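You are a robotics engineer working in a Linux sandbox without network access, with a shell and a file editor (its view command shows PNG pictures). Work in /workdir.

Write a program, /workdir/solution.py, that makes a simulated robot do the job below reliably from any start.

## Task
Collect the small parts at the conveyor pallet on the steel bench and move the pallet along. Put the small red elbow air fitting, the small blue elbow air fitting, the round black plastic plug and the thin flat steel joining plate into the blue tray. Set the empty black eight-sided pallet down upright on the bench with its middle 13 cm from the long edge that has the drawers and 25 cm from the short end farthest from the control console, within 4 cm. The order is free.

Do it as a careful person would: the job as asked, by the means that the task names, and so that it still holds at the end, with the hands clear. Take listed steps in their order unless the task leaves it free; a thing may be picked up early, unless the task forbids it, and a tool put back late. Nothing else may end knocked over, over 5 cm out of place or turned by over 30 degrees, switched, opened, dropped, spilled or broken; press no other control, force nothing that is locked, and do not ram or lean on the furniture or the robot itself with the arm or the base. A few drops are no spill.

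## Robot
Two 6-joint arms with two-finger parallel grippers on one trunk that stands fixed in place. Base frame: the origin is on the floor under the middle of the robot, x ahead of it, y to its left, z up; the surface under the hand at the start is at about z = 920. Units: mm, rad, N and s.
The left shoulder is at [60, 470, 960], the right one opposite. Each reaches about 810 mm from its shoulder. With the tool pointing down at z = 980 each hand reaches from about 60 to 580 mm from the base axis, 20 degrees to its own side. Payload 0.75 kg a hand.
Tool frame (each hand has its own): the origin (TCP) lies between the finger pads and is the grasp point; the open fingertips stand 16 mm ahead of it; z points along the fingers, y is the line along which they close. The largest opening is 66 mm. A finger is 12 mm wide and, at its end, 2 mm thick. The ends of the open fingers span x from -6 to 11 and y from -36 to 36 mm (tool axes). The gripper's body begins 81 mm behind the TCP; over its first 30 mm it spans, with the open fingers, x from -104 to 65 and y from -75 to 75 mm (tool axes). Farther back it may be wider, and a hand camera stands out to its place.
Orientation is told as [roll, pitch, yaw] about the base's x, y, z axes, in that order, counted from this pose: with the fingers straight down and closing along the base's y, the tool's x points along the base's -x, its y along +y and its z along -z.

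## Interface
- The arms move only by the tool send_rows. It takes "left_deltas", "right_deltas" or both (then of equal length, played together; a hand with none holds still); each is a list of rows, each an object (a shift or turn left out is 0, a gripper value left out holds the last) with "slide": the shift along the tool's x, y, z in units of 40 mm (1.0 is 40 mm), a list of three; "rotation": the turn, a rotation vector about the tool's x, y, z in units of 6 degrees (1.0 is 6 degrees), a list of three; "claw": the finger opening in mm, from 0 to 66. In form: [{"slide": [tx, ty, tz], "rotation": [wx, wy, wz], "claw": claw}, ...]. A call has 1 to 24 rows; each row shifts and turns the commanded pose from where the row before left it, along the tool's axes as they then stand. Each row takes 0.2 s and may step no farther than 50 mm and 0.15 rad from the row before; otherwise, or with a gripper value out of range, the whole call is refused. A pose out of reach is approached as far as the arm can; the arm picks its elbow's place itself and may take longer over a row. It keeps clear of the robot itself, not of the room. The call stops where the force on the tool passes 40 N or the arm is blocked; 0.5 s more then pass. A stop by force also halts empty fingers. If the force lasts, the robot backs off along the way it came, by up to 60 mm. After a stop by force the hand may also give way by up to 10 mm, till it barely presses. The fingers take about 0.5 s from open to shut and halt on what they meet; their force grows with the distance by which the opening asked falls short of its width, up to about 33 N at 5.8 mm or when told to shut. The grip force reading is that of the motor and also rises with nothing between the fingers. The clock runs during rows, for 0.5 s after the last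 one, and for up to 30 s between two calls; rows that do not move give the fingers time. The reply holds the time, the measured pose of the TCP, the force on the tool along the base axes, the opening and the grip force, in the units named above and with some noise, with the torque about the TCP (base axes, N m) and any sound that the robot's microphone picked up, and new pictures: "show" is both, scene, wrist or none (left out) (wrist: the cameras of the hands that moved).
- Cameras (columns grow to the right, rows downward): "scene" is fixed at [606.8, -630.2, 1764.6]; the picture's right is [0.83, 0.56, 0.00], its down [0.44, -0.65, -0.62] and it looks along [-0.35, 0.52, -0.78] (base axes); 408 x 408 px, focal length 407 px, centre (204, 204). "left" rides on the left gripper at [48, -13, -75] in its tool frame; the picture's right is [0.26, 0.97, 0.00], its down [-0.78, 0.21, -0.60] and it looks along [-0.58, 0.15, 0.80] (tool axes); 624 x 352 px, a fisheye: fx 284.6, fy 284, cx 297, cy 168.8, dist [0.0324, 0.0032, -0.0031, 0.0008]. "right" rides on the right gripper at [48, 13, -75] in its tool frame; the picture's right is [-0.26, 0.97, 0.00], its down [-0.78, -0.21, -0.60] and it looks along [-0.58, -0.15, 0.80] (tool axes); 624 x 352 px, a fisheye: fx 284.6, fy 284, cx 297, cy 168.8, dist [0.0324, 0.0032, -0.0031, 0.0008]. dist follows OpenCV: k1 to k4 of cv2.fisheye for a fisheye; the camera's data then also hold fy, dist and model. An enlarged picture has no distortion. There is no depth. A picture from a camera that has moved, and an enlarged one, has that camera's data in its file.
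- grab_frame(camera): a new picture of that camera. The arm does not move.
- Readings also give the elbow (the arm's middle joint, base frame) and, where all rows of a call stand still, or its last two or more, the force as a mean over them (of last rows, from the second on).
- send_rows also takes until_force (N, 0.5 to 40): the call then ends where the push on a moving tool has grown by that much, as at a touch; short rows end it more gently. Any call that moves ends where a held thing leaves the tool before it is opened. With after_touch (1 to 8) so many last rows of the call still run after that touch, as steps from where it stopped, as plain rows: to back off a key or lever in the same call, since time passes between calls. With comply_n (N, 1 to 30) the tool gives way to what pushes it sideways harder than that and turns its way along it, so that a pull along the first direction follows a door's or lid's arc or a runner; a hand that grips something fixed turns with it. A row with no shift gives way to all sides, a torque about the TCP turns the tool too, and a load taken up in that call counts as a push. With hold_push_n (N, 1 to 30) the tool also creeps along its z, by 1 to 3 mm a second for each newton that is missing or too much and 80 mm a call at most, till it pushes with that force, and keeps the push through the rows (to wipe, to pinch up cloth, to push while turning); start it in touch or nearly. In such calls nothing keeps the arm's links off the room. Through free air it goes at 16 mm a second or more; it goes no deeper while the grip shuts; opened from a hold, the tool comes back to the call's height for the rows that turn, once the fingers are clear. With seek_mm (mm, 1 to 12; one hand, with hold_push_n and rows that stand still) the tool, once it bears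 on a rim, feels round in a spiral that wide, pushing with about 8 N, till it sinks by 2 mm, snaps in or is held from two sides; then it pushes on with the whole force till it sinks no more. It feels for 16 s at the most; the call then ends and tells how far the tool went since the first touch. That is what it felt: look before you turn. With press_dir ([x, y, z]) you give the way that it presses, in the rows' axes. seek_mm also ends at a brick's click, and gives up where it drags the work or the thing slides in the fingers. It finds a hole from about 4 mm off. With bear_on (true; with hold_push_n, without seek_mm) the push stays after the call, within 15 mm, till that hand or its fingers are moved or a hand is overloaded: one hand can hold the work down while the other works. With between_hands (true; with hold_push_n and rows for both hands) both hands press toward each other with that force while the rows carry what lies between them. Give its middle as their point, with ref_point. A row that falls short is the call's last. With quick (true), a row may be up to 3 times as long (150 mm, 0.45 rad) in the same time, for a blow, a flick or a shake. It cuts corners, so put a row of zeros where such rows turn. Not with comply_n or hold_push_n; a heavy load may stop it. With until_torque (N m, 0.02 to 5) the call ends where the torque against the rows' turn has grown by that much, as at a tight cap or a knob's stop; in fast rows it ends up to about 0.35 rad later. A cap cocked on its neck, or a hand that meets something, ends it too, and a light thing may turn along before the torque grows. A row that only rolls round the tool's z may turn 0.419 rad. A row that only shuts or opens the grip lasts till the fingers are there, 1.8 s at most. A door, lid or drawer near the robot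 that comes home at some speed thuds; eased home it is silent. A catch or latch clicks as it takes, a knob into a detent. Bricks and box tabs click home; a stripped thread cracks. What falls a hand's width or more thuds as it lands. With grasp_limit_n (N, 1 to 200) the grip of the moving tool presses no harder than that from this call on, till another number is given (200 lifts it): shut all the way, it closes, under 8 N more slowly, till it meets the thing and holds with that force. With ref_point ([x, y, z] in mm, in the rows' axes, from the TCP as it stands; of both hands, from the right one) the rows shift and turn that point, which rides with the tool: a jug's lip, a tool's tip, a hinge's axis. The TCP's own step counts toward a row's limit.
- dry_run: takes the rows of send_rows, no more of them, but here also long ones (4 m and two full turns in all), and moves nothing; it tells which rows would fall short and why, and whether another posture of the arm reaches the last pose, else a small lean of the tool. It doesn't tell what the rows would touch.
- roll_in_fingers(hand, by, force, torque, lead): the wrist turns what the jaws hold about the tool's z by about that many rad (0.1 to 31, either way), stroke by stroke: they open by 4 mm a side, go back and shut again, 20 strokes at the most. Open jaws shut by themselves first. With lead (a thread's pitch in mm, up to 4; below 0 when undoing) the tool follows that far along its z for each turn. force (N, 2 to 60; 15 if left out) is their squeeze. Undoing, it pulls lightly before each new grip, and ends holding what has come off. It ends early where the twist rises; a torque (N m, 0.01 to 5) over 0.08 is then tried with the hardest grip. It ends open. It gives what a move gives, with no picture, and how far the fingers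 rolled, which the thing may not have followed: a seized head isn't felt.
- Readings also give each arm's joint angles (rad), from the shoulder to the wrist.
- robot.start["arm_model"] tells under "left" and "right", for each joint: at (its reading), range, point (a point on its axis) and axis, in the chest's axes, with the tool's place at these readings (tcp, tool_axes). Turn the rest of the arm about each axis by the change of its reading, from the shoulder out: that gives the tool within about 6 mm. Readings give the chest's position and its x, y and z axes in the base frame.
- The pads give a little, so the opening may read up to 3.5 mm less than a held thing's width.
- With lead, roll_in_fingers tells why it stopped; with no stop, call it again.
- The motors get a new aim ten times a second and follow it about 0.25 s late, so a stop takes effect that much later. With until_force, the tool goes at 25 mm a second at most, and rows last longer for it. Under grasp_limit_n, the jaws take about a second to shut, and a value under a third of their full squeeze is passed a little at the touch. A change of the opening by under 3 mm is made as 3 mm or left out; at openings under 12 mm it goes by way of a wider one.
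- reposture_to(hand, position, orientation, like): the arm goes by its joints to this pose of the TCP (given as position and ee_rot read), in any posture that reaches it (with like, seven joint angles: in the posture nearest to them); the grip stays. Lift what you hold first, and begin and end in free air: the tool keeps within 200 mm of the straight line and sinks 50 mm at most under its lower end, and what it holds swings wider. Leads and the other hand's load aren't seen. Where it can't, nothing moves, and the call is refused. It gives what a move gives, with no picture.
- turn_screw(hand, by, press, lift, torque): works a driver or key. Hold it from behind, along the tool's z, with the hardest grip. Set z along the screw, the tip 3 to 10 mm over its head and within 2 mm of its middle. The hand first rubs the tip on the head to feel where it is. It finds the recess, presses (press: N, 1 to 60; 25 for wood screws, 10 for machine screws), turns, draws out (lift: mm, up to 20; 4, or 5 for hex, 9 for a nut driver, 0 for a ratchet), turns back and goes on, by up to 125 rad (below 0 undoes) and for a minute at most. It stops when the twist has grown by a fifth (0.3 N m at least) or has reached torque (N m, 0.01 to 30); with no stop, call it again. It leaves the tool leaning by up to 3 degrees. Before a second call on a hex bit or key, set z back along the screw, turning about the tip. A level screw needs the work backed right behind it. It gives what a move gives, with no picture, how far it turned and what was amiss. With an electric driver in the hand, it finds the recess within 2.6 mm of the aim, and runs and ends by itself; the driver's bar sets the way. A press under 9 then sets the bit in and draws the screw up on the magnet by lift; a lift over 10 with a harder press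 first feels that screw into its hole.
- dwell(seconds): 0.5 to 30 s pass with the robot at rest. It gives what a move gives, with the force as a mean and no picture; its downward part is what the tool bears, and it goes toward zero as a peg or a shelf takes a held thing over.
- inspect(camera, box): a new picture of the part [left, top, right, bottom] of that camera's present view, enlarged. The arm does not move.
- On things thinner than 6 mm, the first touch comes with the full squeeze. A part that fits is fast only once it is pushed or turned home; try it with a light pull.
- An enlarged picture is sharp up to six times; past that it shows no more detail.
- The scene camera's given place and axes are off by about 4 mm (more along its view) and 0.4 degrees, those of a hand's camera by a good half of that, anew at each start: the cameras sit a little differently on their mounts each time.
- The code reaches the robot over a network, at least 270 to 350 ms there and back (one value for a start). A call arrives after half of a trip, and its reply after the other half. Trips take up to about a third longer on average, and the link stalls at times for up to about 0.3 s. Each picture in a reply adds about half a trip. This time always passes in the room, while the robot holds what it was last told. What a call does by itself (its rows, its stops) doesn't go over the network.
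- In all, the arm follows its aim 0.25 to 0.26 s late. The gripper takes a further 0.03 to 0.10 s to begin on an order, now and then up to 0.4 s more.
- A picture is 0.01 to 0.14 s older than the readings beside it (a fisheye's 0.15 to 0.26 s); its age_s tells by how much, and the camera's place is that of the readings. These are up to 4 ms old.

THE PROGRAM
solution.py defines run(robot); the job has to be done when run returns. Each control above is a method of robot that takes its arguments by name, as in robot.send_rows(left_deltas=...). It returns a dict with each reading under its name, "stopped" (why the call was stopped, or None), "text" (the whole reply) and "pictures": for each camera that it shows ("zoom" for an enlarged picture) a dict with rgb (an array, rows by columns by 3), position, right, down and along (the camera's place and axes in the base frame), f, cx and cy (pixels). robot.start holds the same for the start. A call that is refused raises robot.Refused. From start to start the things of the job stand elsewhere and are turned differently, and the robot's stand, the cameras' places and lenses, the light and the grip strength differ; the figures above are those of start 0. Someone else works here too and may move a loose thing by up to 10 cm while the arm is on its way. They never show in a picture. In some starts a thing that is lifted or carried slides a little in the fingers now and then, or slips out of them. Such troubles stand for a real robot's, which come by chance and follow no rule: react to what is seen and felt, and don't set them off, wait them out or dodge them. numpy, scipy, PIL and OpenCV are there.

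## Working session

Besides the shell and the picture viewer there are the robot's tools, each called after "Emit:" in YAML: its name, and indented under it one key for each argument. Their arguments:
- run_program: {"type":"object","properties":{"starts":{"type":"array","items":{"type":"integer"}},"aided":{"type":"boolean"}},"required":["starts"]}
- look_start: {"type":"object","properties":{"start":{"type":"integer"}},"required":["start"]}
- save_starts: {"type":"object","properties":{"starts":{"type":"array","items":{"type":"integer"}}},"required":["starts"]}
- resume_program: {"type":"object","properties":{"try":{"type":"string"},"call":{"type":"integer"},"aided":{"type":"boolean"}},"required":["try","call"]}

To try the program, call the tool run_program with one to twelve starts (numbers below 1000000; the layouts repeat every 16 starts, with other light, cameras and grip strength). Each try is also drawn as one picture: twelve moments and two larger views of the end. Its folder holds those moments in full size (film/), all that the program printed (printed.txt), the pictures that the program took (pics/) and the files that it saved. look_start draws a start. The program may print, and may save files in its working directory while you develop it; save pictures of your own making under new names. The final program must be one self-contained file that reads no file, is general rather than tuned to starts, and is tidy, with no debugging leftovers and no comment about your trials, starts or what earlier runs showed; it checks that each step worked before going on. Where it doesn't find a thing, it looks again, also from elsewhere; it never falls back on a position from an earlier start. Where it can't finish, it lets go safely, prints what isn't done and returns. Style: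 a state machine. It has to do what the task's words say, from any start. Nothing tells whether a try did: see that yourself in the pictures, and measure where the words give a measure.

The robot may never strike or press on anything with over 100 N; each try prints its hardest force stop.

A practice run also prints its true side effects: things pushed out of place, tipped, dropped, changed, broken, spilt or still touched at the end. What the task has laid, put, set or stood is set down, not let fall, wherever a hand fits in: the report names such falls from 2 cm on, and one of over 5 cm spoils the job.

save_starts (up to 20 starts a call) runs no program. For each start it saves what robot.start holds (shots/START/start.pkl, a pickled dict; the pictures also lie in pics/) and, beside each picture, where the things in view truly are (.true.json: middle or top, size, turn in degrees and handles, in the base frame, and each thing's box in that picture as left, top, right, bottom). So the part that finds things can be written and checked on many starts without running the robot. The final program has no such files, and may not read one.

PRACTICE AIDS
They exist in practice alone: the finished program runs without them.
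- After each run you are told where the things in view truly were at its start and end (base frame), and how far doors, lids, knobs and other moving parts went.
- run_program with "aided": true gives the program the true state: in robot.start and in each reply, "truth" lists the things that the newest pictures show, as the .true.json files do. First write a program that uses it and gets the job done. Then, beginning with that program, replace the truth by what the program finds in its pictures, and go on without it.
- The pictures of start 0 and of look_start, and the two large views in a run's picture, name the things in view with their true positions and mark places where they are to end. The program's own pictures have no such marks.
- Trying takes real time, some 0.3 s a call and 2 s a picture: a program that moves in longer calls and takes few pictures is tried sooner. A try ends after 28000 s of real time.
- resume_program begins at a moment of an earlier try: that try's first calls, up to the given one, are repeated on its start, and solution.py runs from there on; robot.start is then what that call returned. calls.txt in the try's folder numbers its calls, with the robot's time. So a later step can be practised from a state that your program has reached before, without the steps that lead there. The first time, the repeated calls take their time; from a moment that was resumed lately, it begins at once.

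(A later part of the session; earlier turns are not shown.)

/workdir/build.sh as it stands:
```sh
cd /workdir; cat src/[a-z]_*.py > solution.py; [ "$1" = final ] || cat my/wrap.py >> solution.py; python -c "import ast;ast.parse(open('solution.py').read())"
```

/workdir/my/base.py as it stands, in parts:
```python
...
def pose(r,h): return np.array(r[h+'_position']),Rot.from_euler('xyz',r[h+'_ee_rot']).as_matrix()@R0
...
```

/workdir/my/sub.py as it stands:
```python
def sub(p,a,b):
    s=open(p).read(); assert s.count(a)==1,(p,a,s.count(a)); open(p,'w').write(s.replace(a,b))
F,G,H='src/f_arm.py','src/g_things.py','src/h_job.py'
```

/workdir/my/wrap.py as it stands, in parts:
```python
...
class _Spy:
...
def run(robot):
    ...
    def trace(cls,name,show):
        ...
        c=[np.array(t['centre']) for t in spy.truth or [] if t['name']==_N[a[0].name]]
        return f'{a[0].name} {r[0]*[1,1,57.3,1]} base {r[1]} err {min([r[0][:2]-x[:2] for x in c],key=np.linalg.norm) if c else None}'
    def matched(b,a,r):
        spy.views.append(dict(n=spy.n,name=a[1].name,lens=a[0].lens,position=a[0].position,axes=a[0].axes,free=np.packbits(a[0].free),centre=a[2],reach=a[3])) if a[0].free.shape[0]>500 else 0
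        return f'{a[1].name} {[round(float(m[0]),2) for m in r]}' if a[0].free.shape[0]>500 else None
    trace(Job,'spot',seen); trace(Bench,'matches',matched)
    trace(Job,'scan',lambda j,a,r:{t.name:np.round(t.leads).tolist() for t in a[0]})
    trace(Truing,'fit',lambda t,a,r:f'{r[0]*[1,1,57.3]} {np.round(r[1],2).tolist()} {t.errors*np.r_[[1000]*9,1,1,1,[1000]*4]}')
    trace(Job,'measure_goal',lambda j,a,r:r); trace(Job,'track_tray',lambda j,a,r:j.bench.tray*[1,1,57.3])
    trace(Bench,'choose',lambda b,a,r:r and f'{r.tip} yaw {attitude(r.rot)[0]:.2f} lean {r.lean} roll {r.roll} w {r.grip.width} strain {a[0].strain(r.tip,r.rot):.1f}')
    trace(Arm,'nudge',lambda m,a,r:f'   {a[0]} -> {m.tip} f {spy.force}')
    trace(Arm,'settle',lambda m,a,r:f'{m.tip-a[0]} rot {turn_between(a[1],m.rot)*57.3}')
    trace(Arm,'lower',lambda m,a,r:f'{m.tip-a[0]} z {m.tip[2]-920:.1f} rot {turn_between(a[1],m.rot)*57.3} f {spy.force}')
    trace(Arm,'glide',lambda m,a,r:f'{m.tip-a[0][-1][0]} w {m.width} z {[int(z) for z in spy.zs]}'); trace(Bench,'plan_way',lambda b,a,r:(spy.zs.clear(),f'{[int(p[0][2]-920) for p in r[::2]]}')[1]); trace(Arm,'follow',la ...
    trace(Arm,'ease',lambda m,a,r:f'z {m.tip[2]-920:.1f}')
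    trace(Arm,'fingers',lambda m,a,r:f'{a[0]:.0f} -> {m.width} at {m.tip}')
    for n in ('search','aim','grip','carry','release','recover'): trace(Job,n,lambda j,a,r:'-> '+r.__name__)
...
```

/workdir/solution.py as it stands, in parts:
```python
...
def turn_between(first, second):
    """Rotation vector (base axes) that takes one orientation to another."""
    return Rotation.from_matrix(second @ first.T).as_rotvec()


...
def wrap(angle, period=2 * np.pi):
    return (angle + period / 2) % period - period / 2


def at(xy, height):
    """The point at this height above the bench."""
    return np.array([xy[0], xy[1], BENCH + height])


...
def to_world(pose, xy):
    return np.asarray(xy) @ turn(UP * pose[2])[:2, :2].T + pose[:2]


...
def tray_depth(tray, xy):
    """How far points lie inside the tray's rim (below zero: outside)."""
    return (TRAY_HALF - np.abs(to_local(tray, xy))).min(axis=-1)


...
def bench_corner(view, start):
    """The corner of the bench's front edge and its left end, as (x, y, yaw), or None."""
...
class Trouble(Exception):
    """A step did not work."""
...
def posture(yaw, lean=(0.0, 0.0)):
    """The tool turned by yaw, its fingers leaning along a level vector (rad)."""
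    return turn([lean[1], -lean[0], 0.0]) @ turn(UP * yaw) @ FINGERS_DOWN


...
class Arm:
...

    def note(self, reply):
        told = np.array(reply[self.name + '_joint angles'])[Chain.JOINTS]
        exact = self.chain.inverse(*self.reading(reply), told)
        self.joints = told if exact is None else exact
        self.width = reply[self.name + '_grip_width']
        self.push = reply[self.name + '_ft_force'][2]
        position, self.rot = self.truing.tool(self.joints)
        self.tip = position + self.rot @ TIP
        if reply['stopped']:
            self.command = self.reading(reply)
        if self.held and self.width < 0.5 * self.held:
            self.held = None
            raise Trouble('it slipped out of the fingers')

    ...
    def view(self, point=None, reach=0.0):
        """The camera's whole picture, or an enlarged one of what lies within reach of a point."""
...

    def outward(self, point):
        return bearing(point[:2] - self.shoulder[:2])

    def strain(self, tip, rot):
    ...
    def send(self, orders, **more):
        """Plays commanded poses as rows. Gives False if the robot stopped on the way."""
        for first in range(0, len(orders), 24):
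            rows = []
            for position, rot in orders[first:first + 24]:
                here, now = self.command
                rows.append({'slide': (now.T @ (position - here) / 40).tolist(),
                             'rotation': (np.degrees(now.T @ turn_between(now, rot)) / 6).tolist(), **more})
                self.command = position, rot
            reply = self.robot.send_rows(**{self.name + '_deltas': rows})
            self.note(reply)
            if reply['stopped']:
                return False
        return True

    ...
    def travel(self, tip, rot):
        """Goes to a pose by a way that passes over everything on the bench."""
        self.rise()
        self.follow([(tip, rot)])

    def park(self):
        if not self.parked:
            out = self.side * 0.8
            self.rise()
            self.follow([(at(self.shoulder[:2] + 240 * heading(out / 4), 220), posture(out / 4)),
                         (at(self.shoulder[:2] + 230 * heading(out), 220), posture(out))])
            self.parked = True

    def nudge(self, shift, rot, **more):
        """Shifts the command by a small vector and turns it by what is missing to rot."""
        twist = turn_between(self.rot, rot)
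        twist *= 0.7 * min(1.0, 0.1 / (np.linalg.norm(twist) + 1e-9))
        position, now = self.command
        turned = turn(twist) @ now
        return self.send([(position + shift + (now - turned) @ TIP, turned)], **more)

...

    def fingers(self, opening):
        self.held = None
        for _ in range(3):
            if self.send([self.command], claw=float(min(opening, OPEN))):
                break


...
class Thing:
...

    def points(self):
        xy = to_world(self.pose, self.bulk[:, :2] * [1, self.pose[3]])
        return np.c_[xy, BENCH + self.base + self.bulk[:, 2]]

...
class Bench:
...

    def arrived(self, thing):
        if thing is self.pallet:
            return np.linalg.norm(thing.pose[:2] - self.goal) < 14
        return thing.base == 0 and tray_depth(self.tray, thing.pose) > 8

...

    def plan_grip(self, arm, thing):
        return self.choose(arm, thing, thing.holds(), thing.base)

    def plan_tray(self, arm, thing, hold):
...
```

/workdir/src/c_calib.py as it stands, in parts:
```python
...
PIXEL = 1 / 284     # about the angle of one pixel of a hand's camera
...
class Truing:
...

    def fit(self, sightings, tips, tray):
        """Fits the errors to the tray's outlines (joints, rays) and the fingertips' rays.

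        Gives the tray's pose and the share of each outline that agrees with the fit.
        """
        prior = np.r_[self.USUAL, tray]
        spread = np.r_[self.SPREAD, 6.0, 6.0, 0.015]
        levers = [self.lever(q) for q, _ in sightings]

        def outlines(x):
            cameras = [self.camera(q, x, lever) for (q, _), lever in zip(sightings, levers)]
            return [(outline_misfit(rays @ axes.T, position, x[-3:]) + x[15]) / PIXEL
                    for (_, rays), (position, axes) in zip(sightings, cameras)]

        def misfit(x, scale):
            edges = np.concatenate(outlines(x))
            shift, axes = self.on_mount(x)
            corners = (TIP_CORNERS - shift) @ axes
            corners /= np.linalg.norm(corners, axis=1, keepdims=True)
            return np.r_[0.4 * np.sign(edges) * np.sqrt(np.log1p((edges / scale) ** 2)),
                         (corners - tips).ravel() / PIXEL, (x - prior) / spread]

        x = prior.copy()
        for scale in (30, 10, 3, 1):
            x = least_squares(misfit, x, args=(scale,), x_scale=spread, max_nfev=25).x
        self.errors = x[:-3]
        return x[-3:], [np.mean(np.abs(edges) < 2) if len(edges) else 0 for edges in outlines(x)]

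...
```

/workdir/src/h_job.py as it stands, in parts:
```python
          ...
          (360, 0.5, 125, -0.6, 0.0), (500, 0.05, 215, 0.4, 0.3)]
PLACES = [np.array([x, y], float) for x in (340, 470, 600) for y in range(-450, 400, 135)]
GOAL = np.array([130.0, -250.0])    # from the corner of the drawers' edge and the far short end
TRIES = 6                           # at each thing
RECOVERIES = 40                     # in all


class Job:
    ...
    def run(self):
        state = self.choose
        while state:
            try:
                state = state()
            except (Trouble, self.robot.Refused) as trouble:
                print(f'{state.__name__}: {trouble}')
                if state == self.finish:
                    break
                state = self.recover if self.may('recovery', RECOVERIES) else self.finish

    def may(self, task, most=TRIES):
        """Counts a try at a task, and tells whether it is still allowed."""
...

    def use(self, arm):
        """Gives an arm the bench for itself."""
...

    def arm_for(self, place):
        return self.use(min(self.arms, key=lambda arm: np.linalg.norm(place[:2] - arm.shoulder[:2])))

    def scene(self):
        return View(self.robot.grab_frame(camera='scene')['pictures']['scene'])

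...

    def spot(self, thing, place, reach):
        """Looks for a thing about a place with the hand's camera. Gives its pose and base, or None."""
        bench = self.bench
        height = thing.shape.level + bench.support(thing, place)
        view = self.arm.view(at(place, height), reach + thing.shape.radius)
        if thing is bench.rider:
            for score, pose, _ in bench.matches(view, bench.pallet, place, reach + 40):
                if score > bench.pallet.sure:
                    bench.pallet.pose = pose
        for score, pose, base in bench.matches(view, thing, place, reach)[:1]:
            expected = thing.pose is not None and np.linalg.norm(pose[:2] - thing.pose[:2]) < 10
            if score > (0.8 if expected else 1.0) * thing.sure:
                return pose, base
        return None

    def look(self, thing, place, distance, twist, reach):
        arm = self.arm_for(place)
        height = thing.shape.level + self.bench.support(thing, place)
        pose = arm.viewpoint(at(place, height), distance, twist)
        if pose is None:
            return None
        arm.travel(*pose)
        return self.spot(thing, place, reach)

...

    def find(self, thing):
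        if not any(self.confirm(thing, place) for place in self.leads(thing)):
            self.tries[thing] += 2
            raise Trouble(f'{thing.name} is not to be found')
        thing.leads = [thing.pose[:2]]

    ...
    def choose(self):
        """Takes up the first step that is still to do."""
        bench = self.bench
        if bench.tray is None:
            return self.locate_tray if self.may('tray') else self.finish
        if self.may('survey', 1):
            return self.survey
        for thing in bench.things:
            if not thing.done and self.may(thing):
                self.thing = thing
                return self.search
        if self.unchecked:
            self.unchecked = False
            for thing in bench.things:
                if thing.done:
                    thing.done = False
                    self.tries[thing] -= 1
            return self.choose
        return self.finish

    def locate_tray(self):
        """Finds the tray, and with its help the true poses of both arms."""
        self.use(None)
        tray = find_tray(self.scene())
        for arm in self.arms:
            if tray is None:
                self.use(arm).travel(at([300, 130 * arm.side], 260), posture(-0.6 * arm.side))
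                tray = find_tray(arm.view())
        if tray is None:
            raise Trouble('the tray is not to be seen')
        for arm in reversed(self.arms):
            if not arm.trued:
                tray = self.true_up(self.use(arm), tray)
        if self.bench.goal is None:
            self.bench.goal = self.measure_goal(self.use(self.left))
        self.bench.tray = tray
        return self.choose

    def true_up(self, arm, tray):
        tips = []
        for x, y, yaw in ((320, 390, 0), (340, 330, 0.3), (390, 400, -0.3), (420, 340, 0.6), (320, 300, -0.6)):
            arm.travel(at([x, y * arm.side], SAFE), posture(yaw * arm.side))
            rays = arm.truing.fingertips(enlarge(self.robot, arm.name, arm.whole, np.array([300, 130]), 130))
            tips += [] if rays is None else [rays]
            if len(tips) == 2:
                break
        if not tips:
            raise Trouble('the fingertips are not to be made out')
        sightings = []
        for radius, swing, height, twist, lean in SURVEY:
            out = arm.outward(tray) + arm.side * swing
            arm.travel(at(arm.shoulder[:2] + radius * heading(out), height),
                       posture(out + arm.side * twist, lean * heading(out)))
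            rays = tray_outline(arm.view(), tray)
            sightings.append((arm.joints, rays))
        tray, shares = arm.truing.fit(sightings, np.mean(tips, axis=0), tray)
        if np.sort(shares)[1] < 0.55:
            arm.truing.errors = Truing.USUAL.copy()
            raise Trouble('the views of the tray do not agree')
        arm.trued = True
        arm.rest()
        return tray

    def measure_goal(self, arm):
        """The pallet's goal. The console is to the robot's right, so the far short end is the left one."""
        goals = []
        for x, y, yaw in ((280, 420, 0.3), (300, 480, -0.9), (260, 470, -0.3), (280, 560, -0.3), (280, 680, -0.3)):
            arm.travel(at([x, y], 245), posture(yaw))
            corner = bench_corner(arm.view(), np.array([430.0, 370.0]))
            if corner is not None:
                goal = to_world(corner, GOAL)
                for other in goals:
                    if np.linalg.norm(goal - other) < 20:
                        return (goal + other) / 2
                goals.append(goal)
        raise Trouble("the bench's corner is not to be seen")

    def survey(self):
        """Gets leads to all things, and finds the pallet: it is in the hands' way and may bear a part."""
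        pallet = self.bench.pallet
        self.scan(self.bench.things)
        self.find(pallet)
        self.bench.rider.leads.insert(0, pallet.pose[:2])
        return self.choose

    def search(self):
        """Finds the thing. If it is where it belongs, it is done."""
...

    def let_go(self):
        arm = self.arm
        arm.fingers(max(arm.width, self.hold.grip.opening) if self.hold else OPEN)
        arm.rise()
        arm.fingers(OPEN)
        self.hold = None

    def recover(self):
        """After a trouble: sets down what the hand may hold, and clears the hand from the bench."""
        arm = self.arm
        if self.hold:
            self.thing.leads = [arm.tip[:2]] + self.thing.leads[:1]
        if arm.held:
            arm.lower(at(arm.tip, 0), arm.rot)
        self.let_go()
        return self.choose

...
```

```bash
cd /workdir; python - <<'E'
exec(open('my/sub.py').read())
C='src/c_calib.py'
sub(C,'''            return np.r_[0.4 * np.sign(edges) * np.sqrt(np.log1p((edges / scale) ** 2)),
                         (corners - tips).ravel() / PIXEL, (x - prior) / spread]
''','''            return np.r_[0.4 * np.sign(edges) * np.sqrt(np.log1p((edges / scale) ** 2)),
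                         0.7 * np.ravel([corners - rays for rays in tips]) / PIXEL, (x - prior) / spread]
''')
sub(F,'''            rows = []
            for position, rot in orders[first:first + 24]:
                here, now = self.command
                rows.append({'slide': (now.T @ (position - here) / 40).tolist(),
                             'rotation': (np.degrees(now.T @ turn_between(now, rot)) / 6).tolist(), **more})
                self.command = position, rot
            reply = self.robot.send_rows(**{self.name + '_deltas': rows})
            self.note(reply)
''','''            poses = [self.command] + orders[first:first + 24]
            rows = [{'slide': (now.T @ (position - here) / 40).tolist(),
                     'rotation': (np.degrees(now.T @ turn_between(now, rot)) / 6).tolist(), **more}
                    for (here, now), (position, rot) in zip(poses, poses[1:])]
            reply = self.robot.send_rows(**{self.name + '_deltas': rows})
            self.command = poses[-1]
            self.note(reply)
''')
sub(F,"    def nudge(self, shift, rot, **more):","    def nudge(self, shift, rot):")
sub(F,"turned)], **more)","turned)])")
sub(F,"    def note(self, reply):\n",'''    def note(self, reply):
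        """Takes in a reply's readings, and checks that what was held still is."""
''')
sub(F,"    def outward(self, point):\n",'''    def outward(self, point):
        """The bearing of a point from the shoulder."""
''')
sub(F,"    def park(self):\n",'''    def park(self):
        """Takes the arm to its own side, out of the other's way and out of the scene camera's view."""
''')
sub(F,"    def fingers(self, opening):\n",'''    def fingers(self, opening):
        """Opens or shuts the fingers. A stop by force halts them, so they may have to be told again."""
''')
sub(G,"tray_depth(self.tray, thing.pose) > 8","tray_depth(self.tray, thing.pose) > 5")
sub(G,"    def arrived(self, thing):\n",'''    def arrived(self, thing):
        """Whether a thing is where it belongs."""
''')
sub(G,"    def points(self):\n",'''    def points(self):
        """The points that bound it, where it lies."""
''')
sub(G,"    def plan_grip(self, arm, thing):\n",'''    def plan_grip(self, arm, thing):
        """How the hand grips a thing."""
''')
sub(H,'''                if state == self.finish:
                    break
                state = self.recover if self.may('recovery', RECOVERIES) else self.finish
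''','''                if state == self.finish:
                    break
                state = self.recover if state != self.recover or self.may('recovery') else self.finish
''')
sub(H,"TRIES = 6                           # at each thing\nRECOVERIES = 40                     # in all\n","TRIES = 6                           # at each step\n")
sub(H,'''        if not tips:
            raise Trouble('the fingertips are not to be made out')
''','')
sub(H,"np.mean(tips, axis=0), tray)","tips, tray)")
sub(H,"np.sort(shares)[1] < 0.55","np.sort(shares)[2] < 0.6")
sub(H,'''        if self.bench.goal is None:
            self.bench.goal = self.measure_goal(self.use(self.left))
''','')
s=open(H).read()
a=s.index("    def true_up(self"); b=s.index("    def measure_goal(self"); c=s.index("    def survey(self")
true_up=s[a:b].replace("    def true_up(self, arm, tray):\n",'''    def true_up(self, arm, tray):
        """Learns an arm's errors from its fingertips and the tray. Gives the tray's pose."""
''')
s=s[:a]+'''    def measure_goal(self):
        """Finds the pallet's goal. The console is to the robot's right, so the far short end is the left one."""
        arm, goals = self.use(self.left), []
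        for x, y, yaw in CORNER_VIEWS:
            arm.travel(at([x, y], 245), posture(yaw))
            corner = bench_corner(arm.view(), np.array([430.0, 370.0]))
            if corner is not None:
                goal = to_world(corner, GOAL)
                for other in goals:
                    if np.linalg.norm(goal - other) < 20:
                        self.bench.goal = (goal + other) / 2
                        return self.choose
                goals.append(goal)
        raise Trouble("the bench's corner is not to be seen")

'''+s[c:]
s=s.replace("    def spot(self",true_up+"    def spot(self")
a=s.index("    def let_go(self"); b=s.index("    def recover(self")
let_go=s[a:b].replace("    def let_go(self):\n",'''    def let_go(self):
        """Opens the fingers no wider than there is room for, and draws the hand up."""
''')
s=s[:a]+s[b:]
s=s.replace("    def scene(self):",let_go+"    def scene(self):")
open(H,'w').write(s)
sub(H,"in ((320, 390, 0), (340, 330, 0.3), (390, 400, -0.3), (420, 340, 0.6), (320, 300, -0.6)):","in FINGER_VIEWS:")
sub(H,"PLACES = [",'''# Places and yaws of the left hand (mirrored for the right) over the bare bench and near its corner.
FINGER_VIEWS = [(320, 390, 0.0), (340, 330, 0.3), (390, 400, -0.3), (420, 340, 0.6), (320, 300, -0.6)]
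CORNER_VIEWS = [(280, 420, 0.3), (300, 480, -0.9), (260, 470, -0.3), (280, 560, -0.3), (280, 680, -0.3)]
# Places that cover the bench in a search.
PLACES = [''')
sub(H,'''        if self.may('survey', 1):
            return self.survey
        for thing in bench.things:
''','''        if bench.goal is None and self.may('goal'):
            return self.measure_goal
        if self.may('survey', 1):
            return self.survey
        for thing in bench.parts if bench.goal is None else bench.things:
''')
sub(H,'''        if self.unchecked:
            self.unchecked = False
            for thing in bench.things:
                if thing.done:
                    thing.done = False
                    self.tries[thing] -= 1
            return self.choose
        return self.finish
''','''        return self.review if self.unchecked else self.finish
''')
sub(H,"    def recover(self):",'''    def review(self):
        """Has all that is done looked at once more, since later moves may have disturbed it."""
        self.unchecked = False
        for thing in self.bench.things:
            if thing.done:
                thing.done = False
                self.tries[thing] -= 1
        return self.choose

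    def recover(self):''')
sub(H,"    def look(self, thing, place, distance, twist, reach):\n",'''    def look(self, thing, place, distance, twist, reach):
        """Takes the nearer hand's camera to a place and looks for a thing there."""
''')
sub(H,"    def find(self, thing):\n",'''    def find(self, thing):
        """Measures where a thing is. A vain search of the whole bench counts as three tries."""
''')
sub(H,"    def arm_for(self, place):\n",'''    def arm_for(self, place):
        """Gives the bench to the arm that is nearer to a place."""
''')
sub('my/wrap.py',"lambda j,a,r:r); trace(Job,'track_tray'","lambda j,a,r:j.bench.goal); trace(Job,'track_tray'")
E
sh build.sh final; awk 'length>120{print FILENAME": "FNR": "length}' src/*.py; python -m pyflakes solution.py 2>&1 | head; python - <<'E'
import re,ast
s=open('/workdir/solution.py').read()
names={n.name for n in ast.walk(ast.parse(s)) if isinstance(n,(ast.FunctionDef,ast.ClassDef))}|set(re.findall(r'^([A-Z_]+) =',s,re.M))|set(re.findall(r'self\.(\w+)',s))
print([n for n in names if len(re.findall(r'\b'+n+r'\b',s))<2])
E
cat src/h_job.py
```

```text
src/d_shapes.py: 13: 123
src/d_shapes.py: 121: 121
python3.13: No module named pyflakes
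[]


# ---------------------------------------------------------------- the job

# Poses for learning an arm's errors: distance from the shoulder, swing from the tray's
# bearing, height of the fingertips, twist and lean of the hand.
SURVEY = [(330, 0.0, 240, 0.0, 0.0), (420, 0.35, 150, -0.9, 0.0), (470, 0.1, 125, 0.0, 0.0),
          (540, 0.0, 145, 0.9, 0.3), (380, -0.2, 135, 1.0, 0.0), (560, 0.15, 125, -0.7, 0.3),
          (360, 0.5, 125, -0.6, 0.0), (500, 0.05, 215, 0.4, 0.3)]
# Places and yaws of the left hand (mirrored for the right) over the bare bench and near its corner.
FINGER_VIEWS = [(320, 390, 0.0), (340, 330, 0.3), (390, 400, -0.3), (420, 340, 0.6), (320, 300, -0.6)]
CORNER_VIEWS = [(280, 420, 0.3), (300, 480, -0.9), (260, 470, -0.3), (280, 560, -0.3), (280, 680, -0.3)]
# Places that cover the bench in a search.
PLACES = [np.array([x, y], float) for x in (340, 470, 600) for y in range(-450, 400, 135)]
GOAL = np.array([130.0, -250.0])    # from the corner of the drawers' edge and the far short end
TRIES = 6                           # at each step


class Job:
    """The state machine. Each state is a method that gives the next one."""

    def __init__(self, robot):
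        self.robot = robot
        self.left, self.right = self.arms = [Arm(robot, 'left'), Arm(robot, 'right')]
        self.bench = Bench()
        self.arm = self.left
        self.thing = self.hold = None
        self.unchecked = False      # something was moved since all things were last seen
        self.tries = Counter()

    def run(self):
        state = self.choose
        while state:
            try:
                state = state()
            except (Trouble, self.robot.Refused) as trouble:
                print(f'{state.__name__}: {trouble}')
                if state == self.finish:
                    break
                state = self.recover if state != self.recover or self.may('recovery') else self.finish

    def may(self, task, most=TRIES):
        """Counts a try at a task, and tells whether it is still allowed."""
        self.tries[task] += 1
        return self.tries[task] <= most

    def use(self, arm):
        """Gives an arm the bench for itself."""
        for other in self.arms:
            if other is not arm:
                self.arm = other
                other.park()
        self.arm = arm
        return arm

    def arm_for(self, place):
        """Gives the bench to the arm that is nearer to a place."""
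        return self.use(min(self.arms, key=lambda arm: np.linalg.norm(place[:2] - arm.shoulder[:2])))

    def let_go(self):
        """Opens the fingers no wider than there is room for, and draws the hand up."""
        arm = self.arm
        arm.fingers(max(arm.width, self.hold.grip.opening) if self.hold else OPEN)
        arm.rise()
        arm.fingers(OPEN)
        self.hold = None

    def scene(self):
        return View(self.robot.grab_frame(camera='scene')['pictures']['scene'])

    # ---- looking

    def true_up(self, arm, tray):
        """Learns an arm's errors from its fingertips and the tray. Gives the tray's pose."""
        tips = []
        for x, y, yaw in FINGER_VIEWS:
            arm.travel(at([x, y * arm.side], SAFE), posture(yaw * arm.side))
            rays = arm.truing.fingertips(enlarge(self.robot, arm.name, arm.whole, np.array([300, 130]), 130))
            tips += [] if rays is None else [rays]
            if len(tips) == 2:
                break
        sightings = []
        for radius, swing, height, twist, lean in SURVEY:
            out = arm.outward(tray) + arm.side * swing
            arm.travel(at(arm.shoulder[:2] + radius * heading(out), height),
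                       posture(out + arm.side * twist, lean * heading(out)))
            rays = tray_outline(arm.view(), tray)
            sightings.append((arm.joints, rays))
        tray, shares = arm.truing.fit(sightings, tips, tray)
        if np.sort(shares)[2] < 0.6:
            arm.truing.errors = Truing.USUAL.copy()
            raise Trouble('the views of the tray do not agree')
        arm.trued = True
        arm.rest()
        return tray

    def spot(self, thing, place, reach):
        """Looks for a thing about a place with the hand's camera. Gives its pose and base, or None."""
        bench = self.bench
        height = thing.shape.level + bench.support(thing, place)
        view = self.arm.view(at(place, height), reach + thing.shape.radius)
        if thing is bench.rider:
            for score, pose, _ in bench.matches(view, bench.pallet, place, reach + 40):
                if score > bench.pallet.sure:
                    bench.pallet.pose = pose
        for score, pose, base in bench.matches(view, thing, place, reach)[:1]:
            expected = thing.pose is not None and np.linalg.norm(pose[:2] - thing.pose[:2]) < 10
            if score > (0.8 if expected else 1.0) * thing.sure:
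                return pose, base
        return None

    def look(self, thing, place, distance, twist, reach):
        """Takes the nearer hand's camera to a place and looks for a thing there."""
        arm = self.arm_for(place)
        height = thing.shape.level + self.bench.support(thing, place)
        pose = arm.viewpoint(at(place, height), distance, twist)
        if pose is None:
            return None
        arm.travel(*pose)
        return self.spot(thing, place, reach)

    def confirm(self, thing, place):
        """Takes a place as the thing's only when a look from another side finds it there too."""
        for twist in (0.0, 0.7, -0.7):
            seen = self.look(thing, place, 140, twist, 75)
            if seen is None:
                return False
            if np.linalg.norm(seen[0][:2] - place) < 20:
                thing.pose, thing.base = seen
                return True
            place = seen[0][:2]
        return False

    def scan(self, things):
        """Gets leads to things from the scene camera."""
        self.use(None)
        whole, tiles = self.scene(), []
        for centre in map(np.array, product((370.0, 560.0), range(-420, 400, 180))):
            pixel = whole.project(at(centre, 10))
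            half = 150 * whole.focal[0] / np.linalg.norm(at(centre, 10) - whole.position)
            if np.abs(pixel - whole.centre).max() < 1.25 * whole.centre[0]:
                tiles.append((centre, enlarge(self.robot, 'scene', whole, pixel, half)))
        for thing in things:
            thing.leads = []
            for score, pose, _ in ranked(match for centre, view in tiles
                                         for match in self.bench.matches(view, thing, centre, 110, 2)):
                if score > 0.7 * thing.sure and all(np.linalg.norm(pose[:2] - lead) > 40 for lead in thing.leads):
                    thing.leads.append(pose[:2])
            del thing.leads[3:]

    def leads(self, thing):
        """Places to look for a thing: the likely ones, then what wider and wider searches show."""
        last = thing.leads[0] if thing.leads else self.bench.tray[:2]
        yield from thing.leads
        for twist in (-0.6, 1.2) if thing.leads else ():
            seen = self.look(thing, last, 230, twist, 130)
            if seen:
                yield seen[0][:2]
        self.scan([thing])
        yield from thing.leads
        for place in sorted(PLACES, key=lambda each: np.linalg.norm(each - last) + 300 * (each[1] * last[1] < 0)):
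            seen = self.look(thing, place, 210, -0.4, 110)
            if seen:
                yield seen[0][:2]

    def find(self, thing):
        """Measures where a thing is. A vain search of the whole bench counts as three tries."""
        if not any(self.confirm(thing, place) for place in self.leads(thing)):
            self.tries[thing] += 2
            raise Trouble(f'{thing.name} is not to be found')
        thing.leads = [thing.pose[:2]]

    def track_tray(self):
        """Brings the tray's pose up to date, in case someone has moved it."""
        view = self.arm.view()
        tray, share = fit_tray(view, self.bench.tray)
        if share < 0.6:
            again = find_tray(self.scene())
            if again is None:
                return
            tray, share = fit_tray(view, again)
            tray = tray if share > 0.6 else again
        self.bench.move_tray(tray)

    # ---- states

    def choose(self):
        """Takes up the first step that is still to do."""
        bench = self.bench
        if bench.tray is None:
            return self.locate_tray if self.may('tray') else self.finish
        if bench.goal is None and self.may('goal'):
            return self.measure_goal
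        if self.may('survey', 1):
            return self.survey
        for thing in bench.parts if bench.goal is None else bench.things:
            if not thing.done and self.may(thing):
                self.thing = thing
                return self.search
        return self.review if self.unchecked else self.finish

    def locate_tray(self):
        """Finds the tray, and with its help the true poses of both arms."""
        self.use(None)
        tray = find_tray(self.scene())
        for arm in self.arms:
            if tray is None:
                self.use(arm).travel(at([300, 130 * arm.side], 260), posture(-0.6 * arm.side))
                tray = find_tray(arm.view())
        if tray is None:
            raise Trouble('the tray is not to be seen')
        for arm in reversed(self.arms):
            if not arm.trued:
                tray = self.true_up(self.use(arm), tray)
        self.bench.tray = tray
        return self.choose

    def measure_goal(self):
        """Finds the pallet's goal. The console is to the robot's right, so the far short end is the left one."""
        arm, goals = self.use(self.left), []
        for x, y, yaw in CORNER_VIEWS:
            arm.travel(at([x, y], 245), posture(yaw))
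            corner = bench_corner(arm.view(), np.array([430.0, 370.0]))
            if corner is not None:
                goal = to_world(corner, GOAL)
                for other in goals:
                    if np.linalg.norm(goal - other) < 20:
                        self.bench.goal = (goal + other) / 2
                        return self.choose
                goals.append(goal)
        raise Trouble("the bench's corner is not to be seen")

    def survey(self):
        """Gets leads to all things, and finds the pallet: it is in the hands' way and may bear a part."""
        pallet = self.bench.pallet
        self.scan(self.bench.things)
        self.find(pallet)
        self.bench.rider.leads.insert(0, pallet.pose[:2])
        return self.choose

    def search(self):
        """Finds the thing. If it is where it belongs, it is done."""
        thing = self.thing
        self.find(thing)
        if thing is not self.bench.pallet and tray_depth(self.bench.tray, thing.pose) > -40:
            self.track_tray()
        thing.done = self.bench.arrived(thing)
        if thing is self.bench.pallet and self.bench.rider.base > 0:
            thing.done = False
            raise Trouble('the pallet is not empty')
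        return self.choose if thing.done else self.aim

    def aim(self):
        """Brings the open fingers over the thing, and measures it from there till it stays put."""
        thing, arm = self.thing, self.arm
        for _ in range(3):
            hold = self.bench.plan_grip(arm, thing)
            if hold is None:
                raise Trouble(f'there is no room to grip {thing.name}')
            over = hold.tip + HOVER * UP
            arm.rise()
            arm.follow([(over + 45 * UP - 10 * np.r_[heading(arm.outward(over)), 0], hold.rot), (over, hold.rot)])
            arm.settle(over, hold.rot, 2.5)
            before = thing.pose
            seen = self.spot(thing, before[:2], 40)
            if seen is None:
                thing.missed.append(hold.rot)
                raise Trouble(f'{thing.name} is no longer there')
            thing.pose, thing.base = seen
            thing.leads = [thing.pose[:2]]
            same = [each for _, each in thing.holds() if each.grip is hold.grip and each[2:4] == hold[2:4]]
            self.hold = min(same, key=lambda each: np.linalg.norm(turn_between(each.rot, hold.rot)))
            if (np.linalg.norm(self.hold.tip - hold.tip) < 9
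                    and np.linalg.norm(turn_between(self.hold.rot, hold.rot)) < 0.2):
                return self.grip
        raise Trouble(f'{thing.name} does not stay put')

    def grip(self):
        """Goes down round the thing, shuts the fingers and checks what they hold."""
        thing, arm, hold = self.thing, self.arm, self.hold
        self.unchecked = True
        thing.missed.append(hold.rot)
        arm.fingers(hold.grip.opening)
        arm.settle(hold.tip + HOVER * UP, hold.rot)
        if arm.lower(hold.tip, hold.rot) > 5 - min(hold.grip.tips, 0):
            raise Trouble(f'the fingers came down on something beside {thing.name}')
        arm.fingers(0)
        if not -5.5 < arm.width - hold.grip.width < 3:
            raise Trouble(f'the fingers shut to {arm.width} mm on {thing.name}')
        arm.held = arm.width
        thing.missed.pop()
        self.hold = hold._replace(tip=np.r_[hold.tip[:2], max(arm.tip[2], BENCH + thing.base)])
        return self.carry

    def carry(self):
        """Carries the thing to just above the place where it belongs."""
        thing, arm, bench = self.thing, self.arm, self.bench
        for _ in range(3):
            tray = bench.tray
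            end = bench.plan_goal(arm, self.hold) if thing is bench.pallet else bench.plan_tray(arm, thing, self.hold)
            if end is None:
                raise Trouble(f'the place for {thing.name} is out of reach')
            way = bench.plan_way(arm, thing, self.hold, end)
            arm.glide(way, 25.0 if thing is bench.pallet else 8.0)
            thing.move(self.hold, end)
            self.hold = end
            if thing is bench.pallet:
                return self.release
            self.track_tray()
            if np.linalg.norm(to_local(bench.tray, end.tip) - to_local(tray, end.tip)) < 15:
                return self.release
        raise Trouble('the tray does not stay put')

    def release(self):
        """Sets the thing down and lets go of it."""
        arm, hold = self.arm, self.hold
        arm.settle(np.r_[hold.tip[:2], arm.tip[2]], hold.rot, 3.0)
        arm.lower(hold.tip - 2 * UP, hold.rot)
        if self.thing is not self.bench.pallet:
            arm.ease()      # fingers that open while they press would drag the tray
        self.let_go()
        return self.search

    def review(self):
        """Has all that is done looked at once more, since later moves may have disturbed it."""
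        self.unchecked = False
        for thing in self.bench.things:
            if thing.done:
                thing.done = False
                self.tries[thing] -= 1
        return self.choose

    def recover(self):
        """After a trouble: sets down what the hand may hold, and clears the hand from the bench."""
        arm = self.arm
        if self.hold:
            self.thing.leads = [arm.tip[:2]] + self.thing.leads[:1]
        if arm.held:
            arm.lower(at(arm.tip, 0), arm.rot)
        self.let_go()
        return self.choose

    def finish(self):
        """Tells what is not done, and parks the arms."""
        missing = [thing.name for thing in self.bench.things if not thing.done]
        print('Not done: ' + ', '.join(missing) if missing else 'All parts are in the tray and the pallet is in place.')
        self.use(None)


def run(robot):
    Job(robot).run()
```

```bash
cd /workdir; ls; wc -l src/*.py solution.py; awk 'length>120{print FILENAME": "FNR": "length}' src/*.py
```

```text
build.sh
my
pics
runs
shots
solution.py
src
start0
   214 src/a_head.py
    63 src/b_tray.py
   109 src/c_calib.py
   178 src/d_shapes.py
    43 src/e_bench.py
   287 src/f_arm.py
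   217 src/g_things.py
   351 src/h_job.py
  1462 solution.py
  2924 total
src/d_shapes.py: 13: 123
src/d_shapes.py: 121: 121
```

```bash
cd /workdir; cat src/h_job.py
```

```text
# ---------------------------------------------------------------- the job

# Poses for learning an arm's errors: distance from the shoulder, swing from the tray's
# bearing, height of the fingertips, twist and lean of the hand.
SURVEY = [(330, 0.0, 240, 0.0, 0.0), (420, 0.35, 150, -0.9, 0.0), (470, 0.1, 125, 0.0, 0.0),
          (540, 0.0, 145, 0.9, 0.3), (380, -0.2, 135, 1.0, 0.0), (560, 0.15, 125, -0.7, 0.3),
          (360, 0.5, 125, -0.6, 0.0), (500, 0.05, 215, 0.4, 0.3)]
# Places and yaws of the left hand (mirrored for the right) over the bare bench and near its corner.
FINGER_VIEWS = [(320, 390, 0.0), (340, 330, 0.3), (390, 400, -0.3), (420, 340, 0.6), (320, 300, -0.6)]
CORNER_VIEWS = [(280, 420, 0.3), (300, 480, -0.9), (260, 470, -0.3), (280, 560, -0.3), (280, 680, -0.3)]
# Places that cover the bench in a search.
PLACES = [np.array([x, y], float) for x in (340, 470, 600) for y in range(-450, 400, 135)]
GOAL = np.array([130.0, -250.0])    # from the corner of the drawers' edge and the far short end
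TRIES = 6                           # at each step


class Job:
    """The state machine. Each state is a method that gives the next one."""

    def __init__(self, robot):
        self.robot = robot
        self.left, self.right = self.arms = [Arm(robot, 'left'), Arm(robot, 'right')]
        self.bench = Bench()
        self.arm = self.left
        self.thing = self.hold = None
        self.unchecked = False      # something was moved since all things were last seen
        self.tries = Counter()

    def run(self):
        state = self.choose
        while state:
            try:
                state = state()
            except (Trouble, self.robot.Refused) as trouble:
                print(f'{state.__name__}: {trouble}')
                if state == self.finish:
                    break
                state = self.recover if state != self.recover or self.may('recovery') else self.finish

    def may(self, task, most=TRIES):
        """Counts a try at a task, and tells whether it is still allowed."""
        self.tries[task] += 1
        return self.tries[task] <= most

    def use(self, arm):
        """Gives an arm the bench for itself."""
        for other in self.arms:
            if other is not arm:
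                self.arm = other
                other.park()
        self.arm = arm
        return arm

    def arm_for(self, place):
        """Gives the bench to the arm that is nearer to a place."""
        return self.use(min(self.arms, key=lambda arm: np.linalg.norm(place[:2] - arm.shoulder[:2])))

    def let_go(self):
        """Opens the fingers no wider than there is room for, and draws the hand up."""
        arm = self.arm
        arm.fingers(max(arm.width, self.hold.grip.opening) if self.hold else OPEN)
        arm.rise()
        arm.fingers(OPEN)
        self.hold = None

    def scene(self):
        return View(self.robot.grab_frame(camera='scene')['pictures']['scene'])

    # ---- looking

    def true_up(self, arm, tray):
        """Learns an arm's errors from its fingertips and the tray. Gives the tray's pose."""
        tips = []
        for x, y, yaw in FINGER_VIEWS:
            arm.travel(at([x, y * arm.side], SAFE), posture(yaw * arm.side))
            rays = arm.truing.fingertips(enlarge(self.robot, arm.name, arm.whole, np.array([300, 130]), 130))
            tips += [] if rays is None else [rays]
            if len(tips) == 2:
                break
        sightings = []
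        for radius, swing, height, twist, lean in SURVEY:
            out = arm.outward(tray) + arm.side * swing
            arm.travel(at(arm.shoulder[:2] + radius * heading(out), height),
                       posture(out + arm.side * twist, lean * heading(out)))
            rays = tray_outline(arm.view(), tray)
            sightings.append((arm.joints, rays))
        tray, shares = arm.truing.fit(sightings, tips, tray)
        if np.sort(shares)[2] < 0.6:
            arm.truing.errors = Truing.USUAL.copy()
            raise Trouble('the views of the tray do not agree')
        arm.trued = True
        arm.rest()
        return tray

    def spot(self, thing, place, reach):
        """Looks for a thing about a place with the hand's camera. Gives its pose and base, or None."""
        bench = self.bench
        height = thing.shape.level + bench.support(thing, place)
        view = self.arm.view(at(place, height), reach + thing.shape.radius)
        if thing is bench.rider:
            for score, pose, _ in bench.matches(view, bench.pallet, place, reach + 40):
                if score > bench.pallet.sure:
                    bench.pallet.pose = pose
        for score, pose, base in bench.matches(view, thing, place, reach)[:1]:
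            expected = thing.pose is not None and np.linalg.norm(pose[:2] - thing.pose[:2]) < 10
            if score > (0.8 if expected else 1.0) * thing.sure:
                return pose, base
        return None

    def look(self, thing, place, distance, twist, reach):
        """Takes the nearer hand's camera to a place and looks for a thing there."""
        arm = self.arm_for(place)
        height = thing.shape.level + self.bench.support(thing, place)
        pose = arm.viewpoint(at(place, height), distance, twist)
        if pose is None:
            return None
        arm.travel(*pose)
        return self.spot(thing, place, reach)

    def confirm(self, thing, place):
        """Takes a place as the thing's only when a look from another side finds it there too."""
        for twist in (0.0, 0.7, -0.7):
            seen = self.look(thing, place, 140, twist, 75)
            if seen is None:
                return False
            if np.linalg.norm(seen[0][:2] - place) < 20:
                thing.pose, thing.base = seen
                return True
            place = seen[0][:2]
        return False

    def scan(self, things):
        """Gets leads to things from the scene camera."""
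        self.use(None)
        whole, tiles = self.scene(), []
        for centre in map(np.array, product((370.0, 560.0), range(-420, 400, 180))):
            pixel = whole.project(at(centre, 10))
            half = 150 * whole.focal[0] / np.linalg.norm(at(centre, 10) - whole.position)
            if np.abs(pixel - whole.centre).max() < 1.25 * whole.centre[0]:
                tiles.append((centre, enlarge(self.robot, 'scene', whole, pixel, half)))
        for thing in things:
            thing.leads = []
            for score, pose, _ in ranked(match for centre, view in tiles
                                         for match in self.bench.matches(view, thing, centre, 110, 2)):
                if score > 0.7 * thing.sure and all(np.linalg.norm(pose[:2] - lead) > 40 for lead in thing.leads):
                    thing.leads.append(pose[:2])
            del thing.leads[3:]

    def leads(self, thing):
        """Places to look for a thing: the likely ones, then what wider and wider searches show."""
        last = thing.leads[0] if thing.leads else self.bench.tray[:2]
        yield from thing.leads
        for twist in (-0.6, 1.2) if thing.leads else ():
            seen = self.look(thing, last, 230, twist, 130)
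            if seen:
                yield seen[0][:2]
        self.scan([thing])
        yield from thing.leads
        for place in sorted(PLACES, key=lambda each: np.linalg.norm(each - last) + 300 * (each[1] * last[1] < 0)):
            seen = self.look(thing, place, 210, -0.4, 110)
            if seen:
                yield seen[0][:2]

    def find(self, thing):
        """Measures where a thing is. A vain search of the whole bench counts as three tries."""
        if not any(self.confirm(thing, place) for place in self.leads(thing)):
            self.tries[thing] += 2
            raise Trouble(f'{thing.name} is not to be found')
        thing.leads = [thing.pose[:2]]

    def track_tray(self):
        """Brings the tray's pose up to date, in case someone has moved it."""
        view = self.arm.view()
        tray, share = fit_tray(view, self.bench.tray)
        if share < 0.6:
            again = find_tray(self.scene())
            if again is None:
                return
            tray, share = fit_tray(view, again)
            tray = tray if share > 0.6 else again
        self.bench.move_tray(tray)

    # ---- states

    def choose(self):
        """Takes up the first step that is still to do."""
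        bench = self.bench
        if bench.tray is None:
            return self.locate_tray if self.may('tray') else self.finish
        if bench.goal is None and self.may('goal'):
            return self.measure_goal
        if self.may('survey', 1):
            return self.survey
        for thing in bench.parts if bench.goal is None else bench.things:
            if not thing.done and self.may(thing):
                self.thing = thing
                return self.search
        return self.review if self.unchecked else self.finish

    def locate_tray(self):
        """Finds the tray, and with its help the true poses of both arms."""
        self.use(None)
        tray = find_tray(self.scene())
        for arm in self.arms:
            if tray is None:
                self.use(arm).travel(at([300, 130 * arm.side], 260), posture(-0.6 * arm.side))
                tray = find_tray(arm.view())
        if tray is None:
            raise Trouble('the tray is not to be seen')
        for arm in reversed(self.arms):
            if not arm.trued:
                tray = self.true_up(self.use(arm), tray)
        self.bench.tray = tray
        return self.choose

    def measure_goal(self):
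        """Finds the pallet's goal. The console is to the robot's right, so the far short end is the left one."""
        arm, goals = self.use(self.left), []
        for x, y, yaw in CORNER_VIEWS:
            arm.travel(at([x, y], 245), posture(yaw))
            corner = bench_corner(arm.view(), np.array([430.0, 370.0]))
            if corner is not None:
                goal = to_world(corner, GOAL)
                for other in goals:
                    if np.linalg.norm(goal - other) < 20:
                        self.bench.goal = (goal + other) / 2
                        return self.choose
                goals.append(goal)
        raise Trouble("the bench's corner is not to be seen")

    def survey(self):
        """Gets leads to all things, and finds the pallet: it is in the hands' way and may bear a part."""
        pallet = self.bench.pallet
        self.scan(self.bench.things)
        self.find(pallet)
        self.bench.rider.leads.insert(0, pallet.pose[:2])
        return self.choose

    def search(self):
        """Finds the thing. If it is where it belongs, it is done."""
        thing = self.thing
        self.find(thing)
        if thing is not self.bench.pallet and tray_depth(self.bench.tray, thing.pose) > -40:
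            self.track_tray()
        thing.done = self.bench.arrived(thing)
        if thing is self.bench.pallet and self.bench.rider.base > 0:
            thing.done = False
            raise Trouble('the pallet is not empty')
        return self.choose if thing.done else self.aim

    def aim(self):
        """Brings the open fingers over the thing, and measures it from there till it stays put."""
        thing, arm = self.thing, self.arm
        for _ in range(3):
            hold = self.bench.plan_grip(arm, thing)
            if hold is None:
                raise Trouble(f'there is no room to grip {thing.name}')
            over = hold.tip + HOVER * UP
            arm.rise()
            arm.follow([(over + 45 * UP - 10 * np.r_[heading(arm.outward(over)), 0], hold.rot), (over, hold.rot)])
            arm.settle(over, hold.rot, 2.5)
            before = thing.pose
            seen = self.spot(thing, before[:2], 40)
            if seen is None:
                thing.missed.append(hold.rot)
                raise Trouble(f'{thing.name} is no longer there')
            thing.pose, thing.base = seen
            thing.leads = [thing.pose[:2]]
            same = [each for _, each in thing.holds() if each.grip is hold.grip and each[2:4] == hold[2:4]]
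            self.hold = min(same, key=lambda each: np.linalg.norm(turn_between(each.rot, hold.rot)))
            if (np.linalg.norm(self.hold.tip - hold.tip) < 9
                    and np.linalg.norm(turn_between(self.hold.rot, hold.rot)) < 0.2):
                return self.grip
        raise Trouble(f'{thing.name} does not stay put')

    def grip(self):
        """Goes down round the thing, shuts the fingers and checks what they hold."""
        thing, arm, hold = self.thing, self.arm, self.hold
        self.unchecked = True
        thing.missed.append(hold.rot)
        arm.fingers(hold.grip.opening)
        arm.settle(hold.tip + HOVER * UP, hold.rot)
        if arm.lower(hold.tip, hold.rot) > 5 - min(hold.grip.tips, 0):
            raise Trouble(f'the fingers came down on something beside {thing.name}')
        arm.fingers(0)
        if not -5.5 < arm.width - hold.grip.width < 3:
            raise Trouble(f'the fingers shut to {arm.width} mm on {thing.name}')
        arm.held = arm.width
        thing.missed.pop()
        self.hold = hold._replace(tip=np.r_[hold.tip[:2], max(arm.tip[2], BENCH + thing.base)])
        return self.carry

    def carry(self):
        """Carries the thing to just above the place where it belongs."""
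        thing, arm, bench = self.thing, self.arm, self.bench
        for _ in range(3):
            tray = bench.tray
            end = bench.plan_goal(arm, self.hold) if thing is bench.pallet else bench.plan_tray(arm, thing, self.hold)
            if end is None:
                raise Trouble(f'the place for {thing.name} is out of reach')
            way = bench.plan_way(arm, thing, self.hold, end)
            arm.glide(way, 25.0 if thing is bench.pallet else 8.0)
            thing.move(self.hold, end)
            self.hold = end
            if thing is bench.pallet:
                return self.release
            self.track_tray()
            if np.linalg.norm(to_local(bench.tray, end.tip) - to_local(tray, end.tip)) < 15:
                return self.release
        raise Trouble('the tray does not stay put')

    def release(self):
        """Sets the thing down and lets go of it."""
        arm, hold = self.arm, self.hold
        arm.settle(np.r_[hold.tip[:2], arm.tip[2]], hold.rot, 3.0)
        arm.lower(hold.tip - 2 * UP, hold.rot)
        if self.thing is not self.bench.pallet:
            arm.ease()      # fingers that open while they press would drag the tray
        self.let_go()
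        return self.search

    def review(self):
        """Has all that is done looked at once more, since later moves may have disturbed it."""
        self.unchecked = False
        for thing in self.bench.things:
            if thing.done:
                thing.done = False
                self.tries[thing] -= 1
        return self.choose

    def recover(self):
        """After a trouble: sets down what the hand may hold, and clears the hand from the bench."""
        arm = self.arm
        if self.hold:
            self.thing.leads = [arm.tip[:2]] + self.thing.leads[:1]
        if arm.held:
            arm.lower(at(arm.tip, 0), arm.rot)
        self.let_go()
        return self.choose

    def finish(self):
        """Tells what is not done, and parks the arms."""
        missing = [thing.name for thing in self.bench.things if not thing.done]
        print('Not done: ' + ', '.join(missing) if missing else 'All parts are in the tray and the pallet is in place.')
        self.use(None)


def run(robot):
    Job(robot).run()
```

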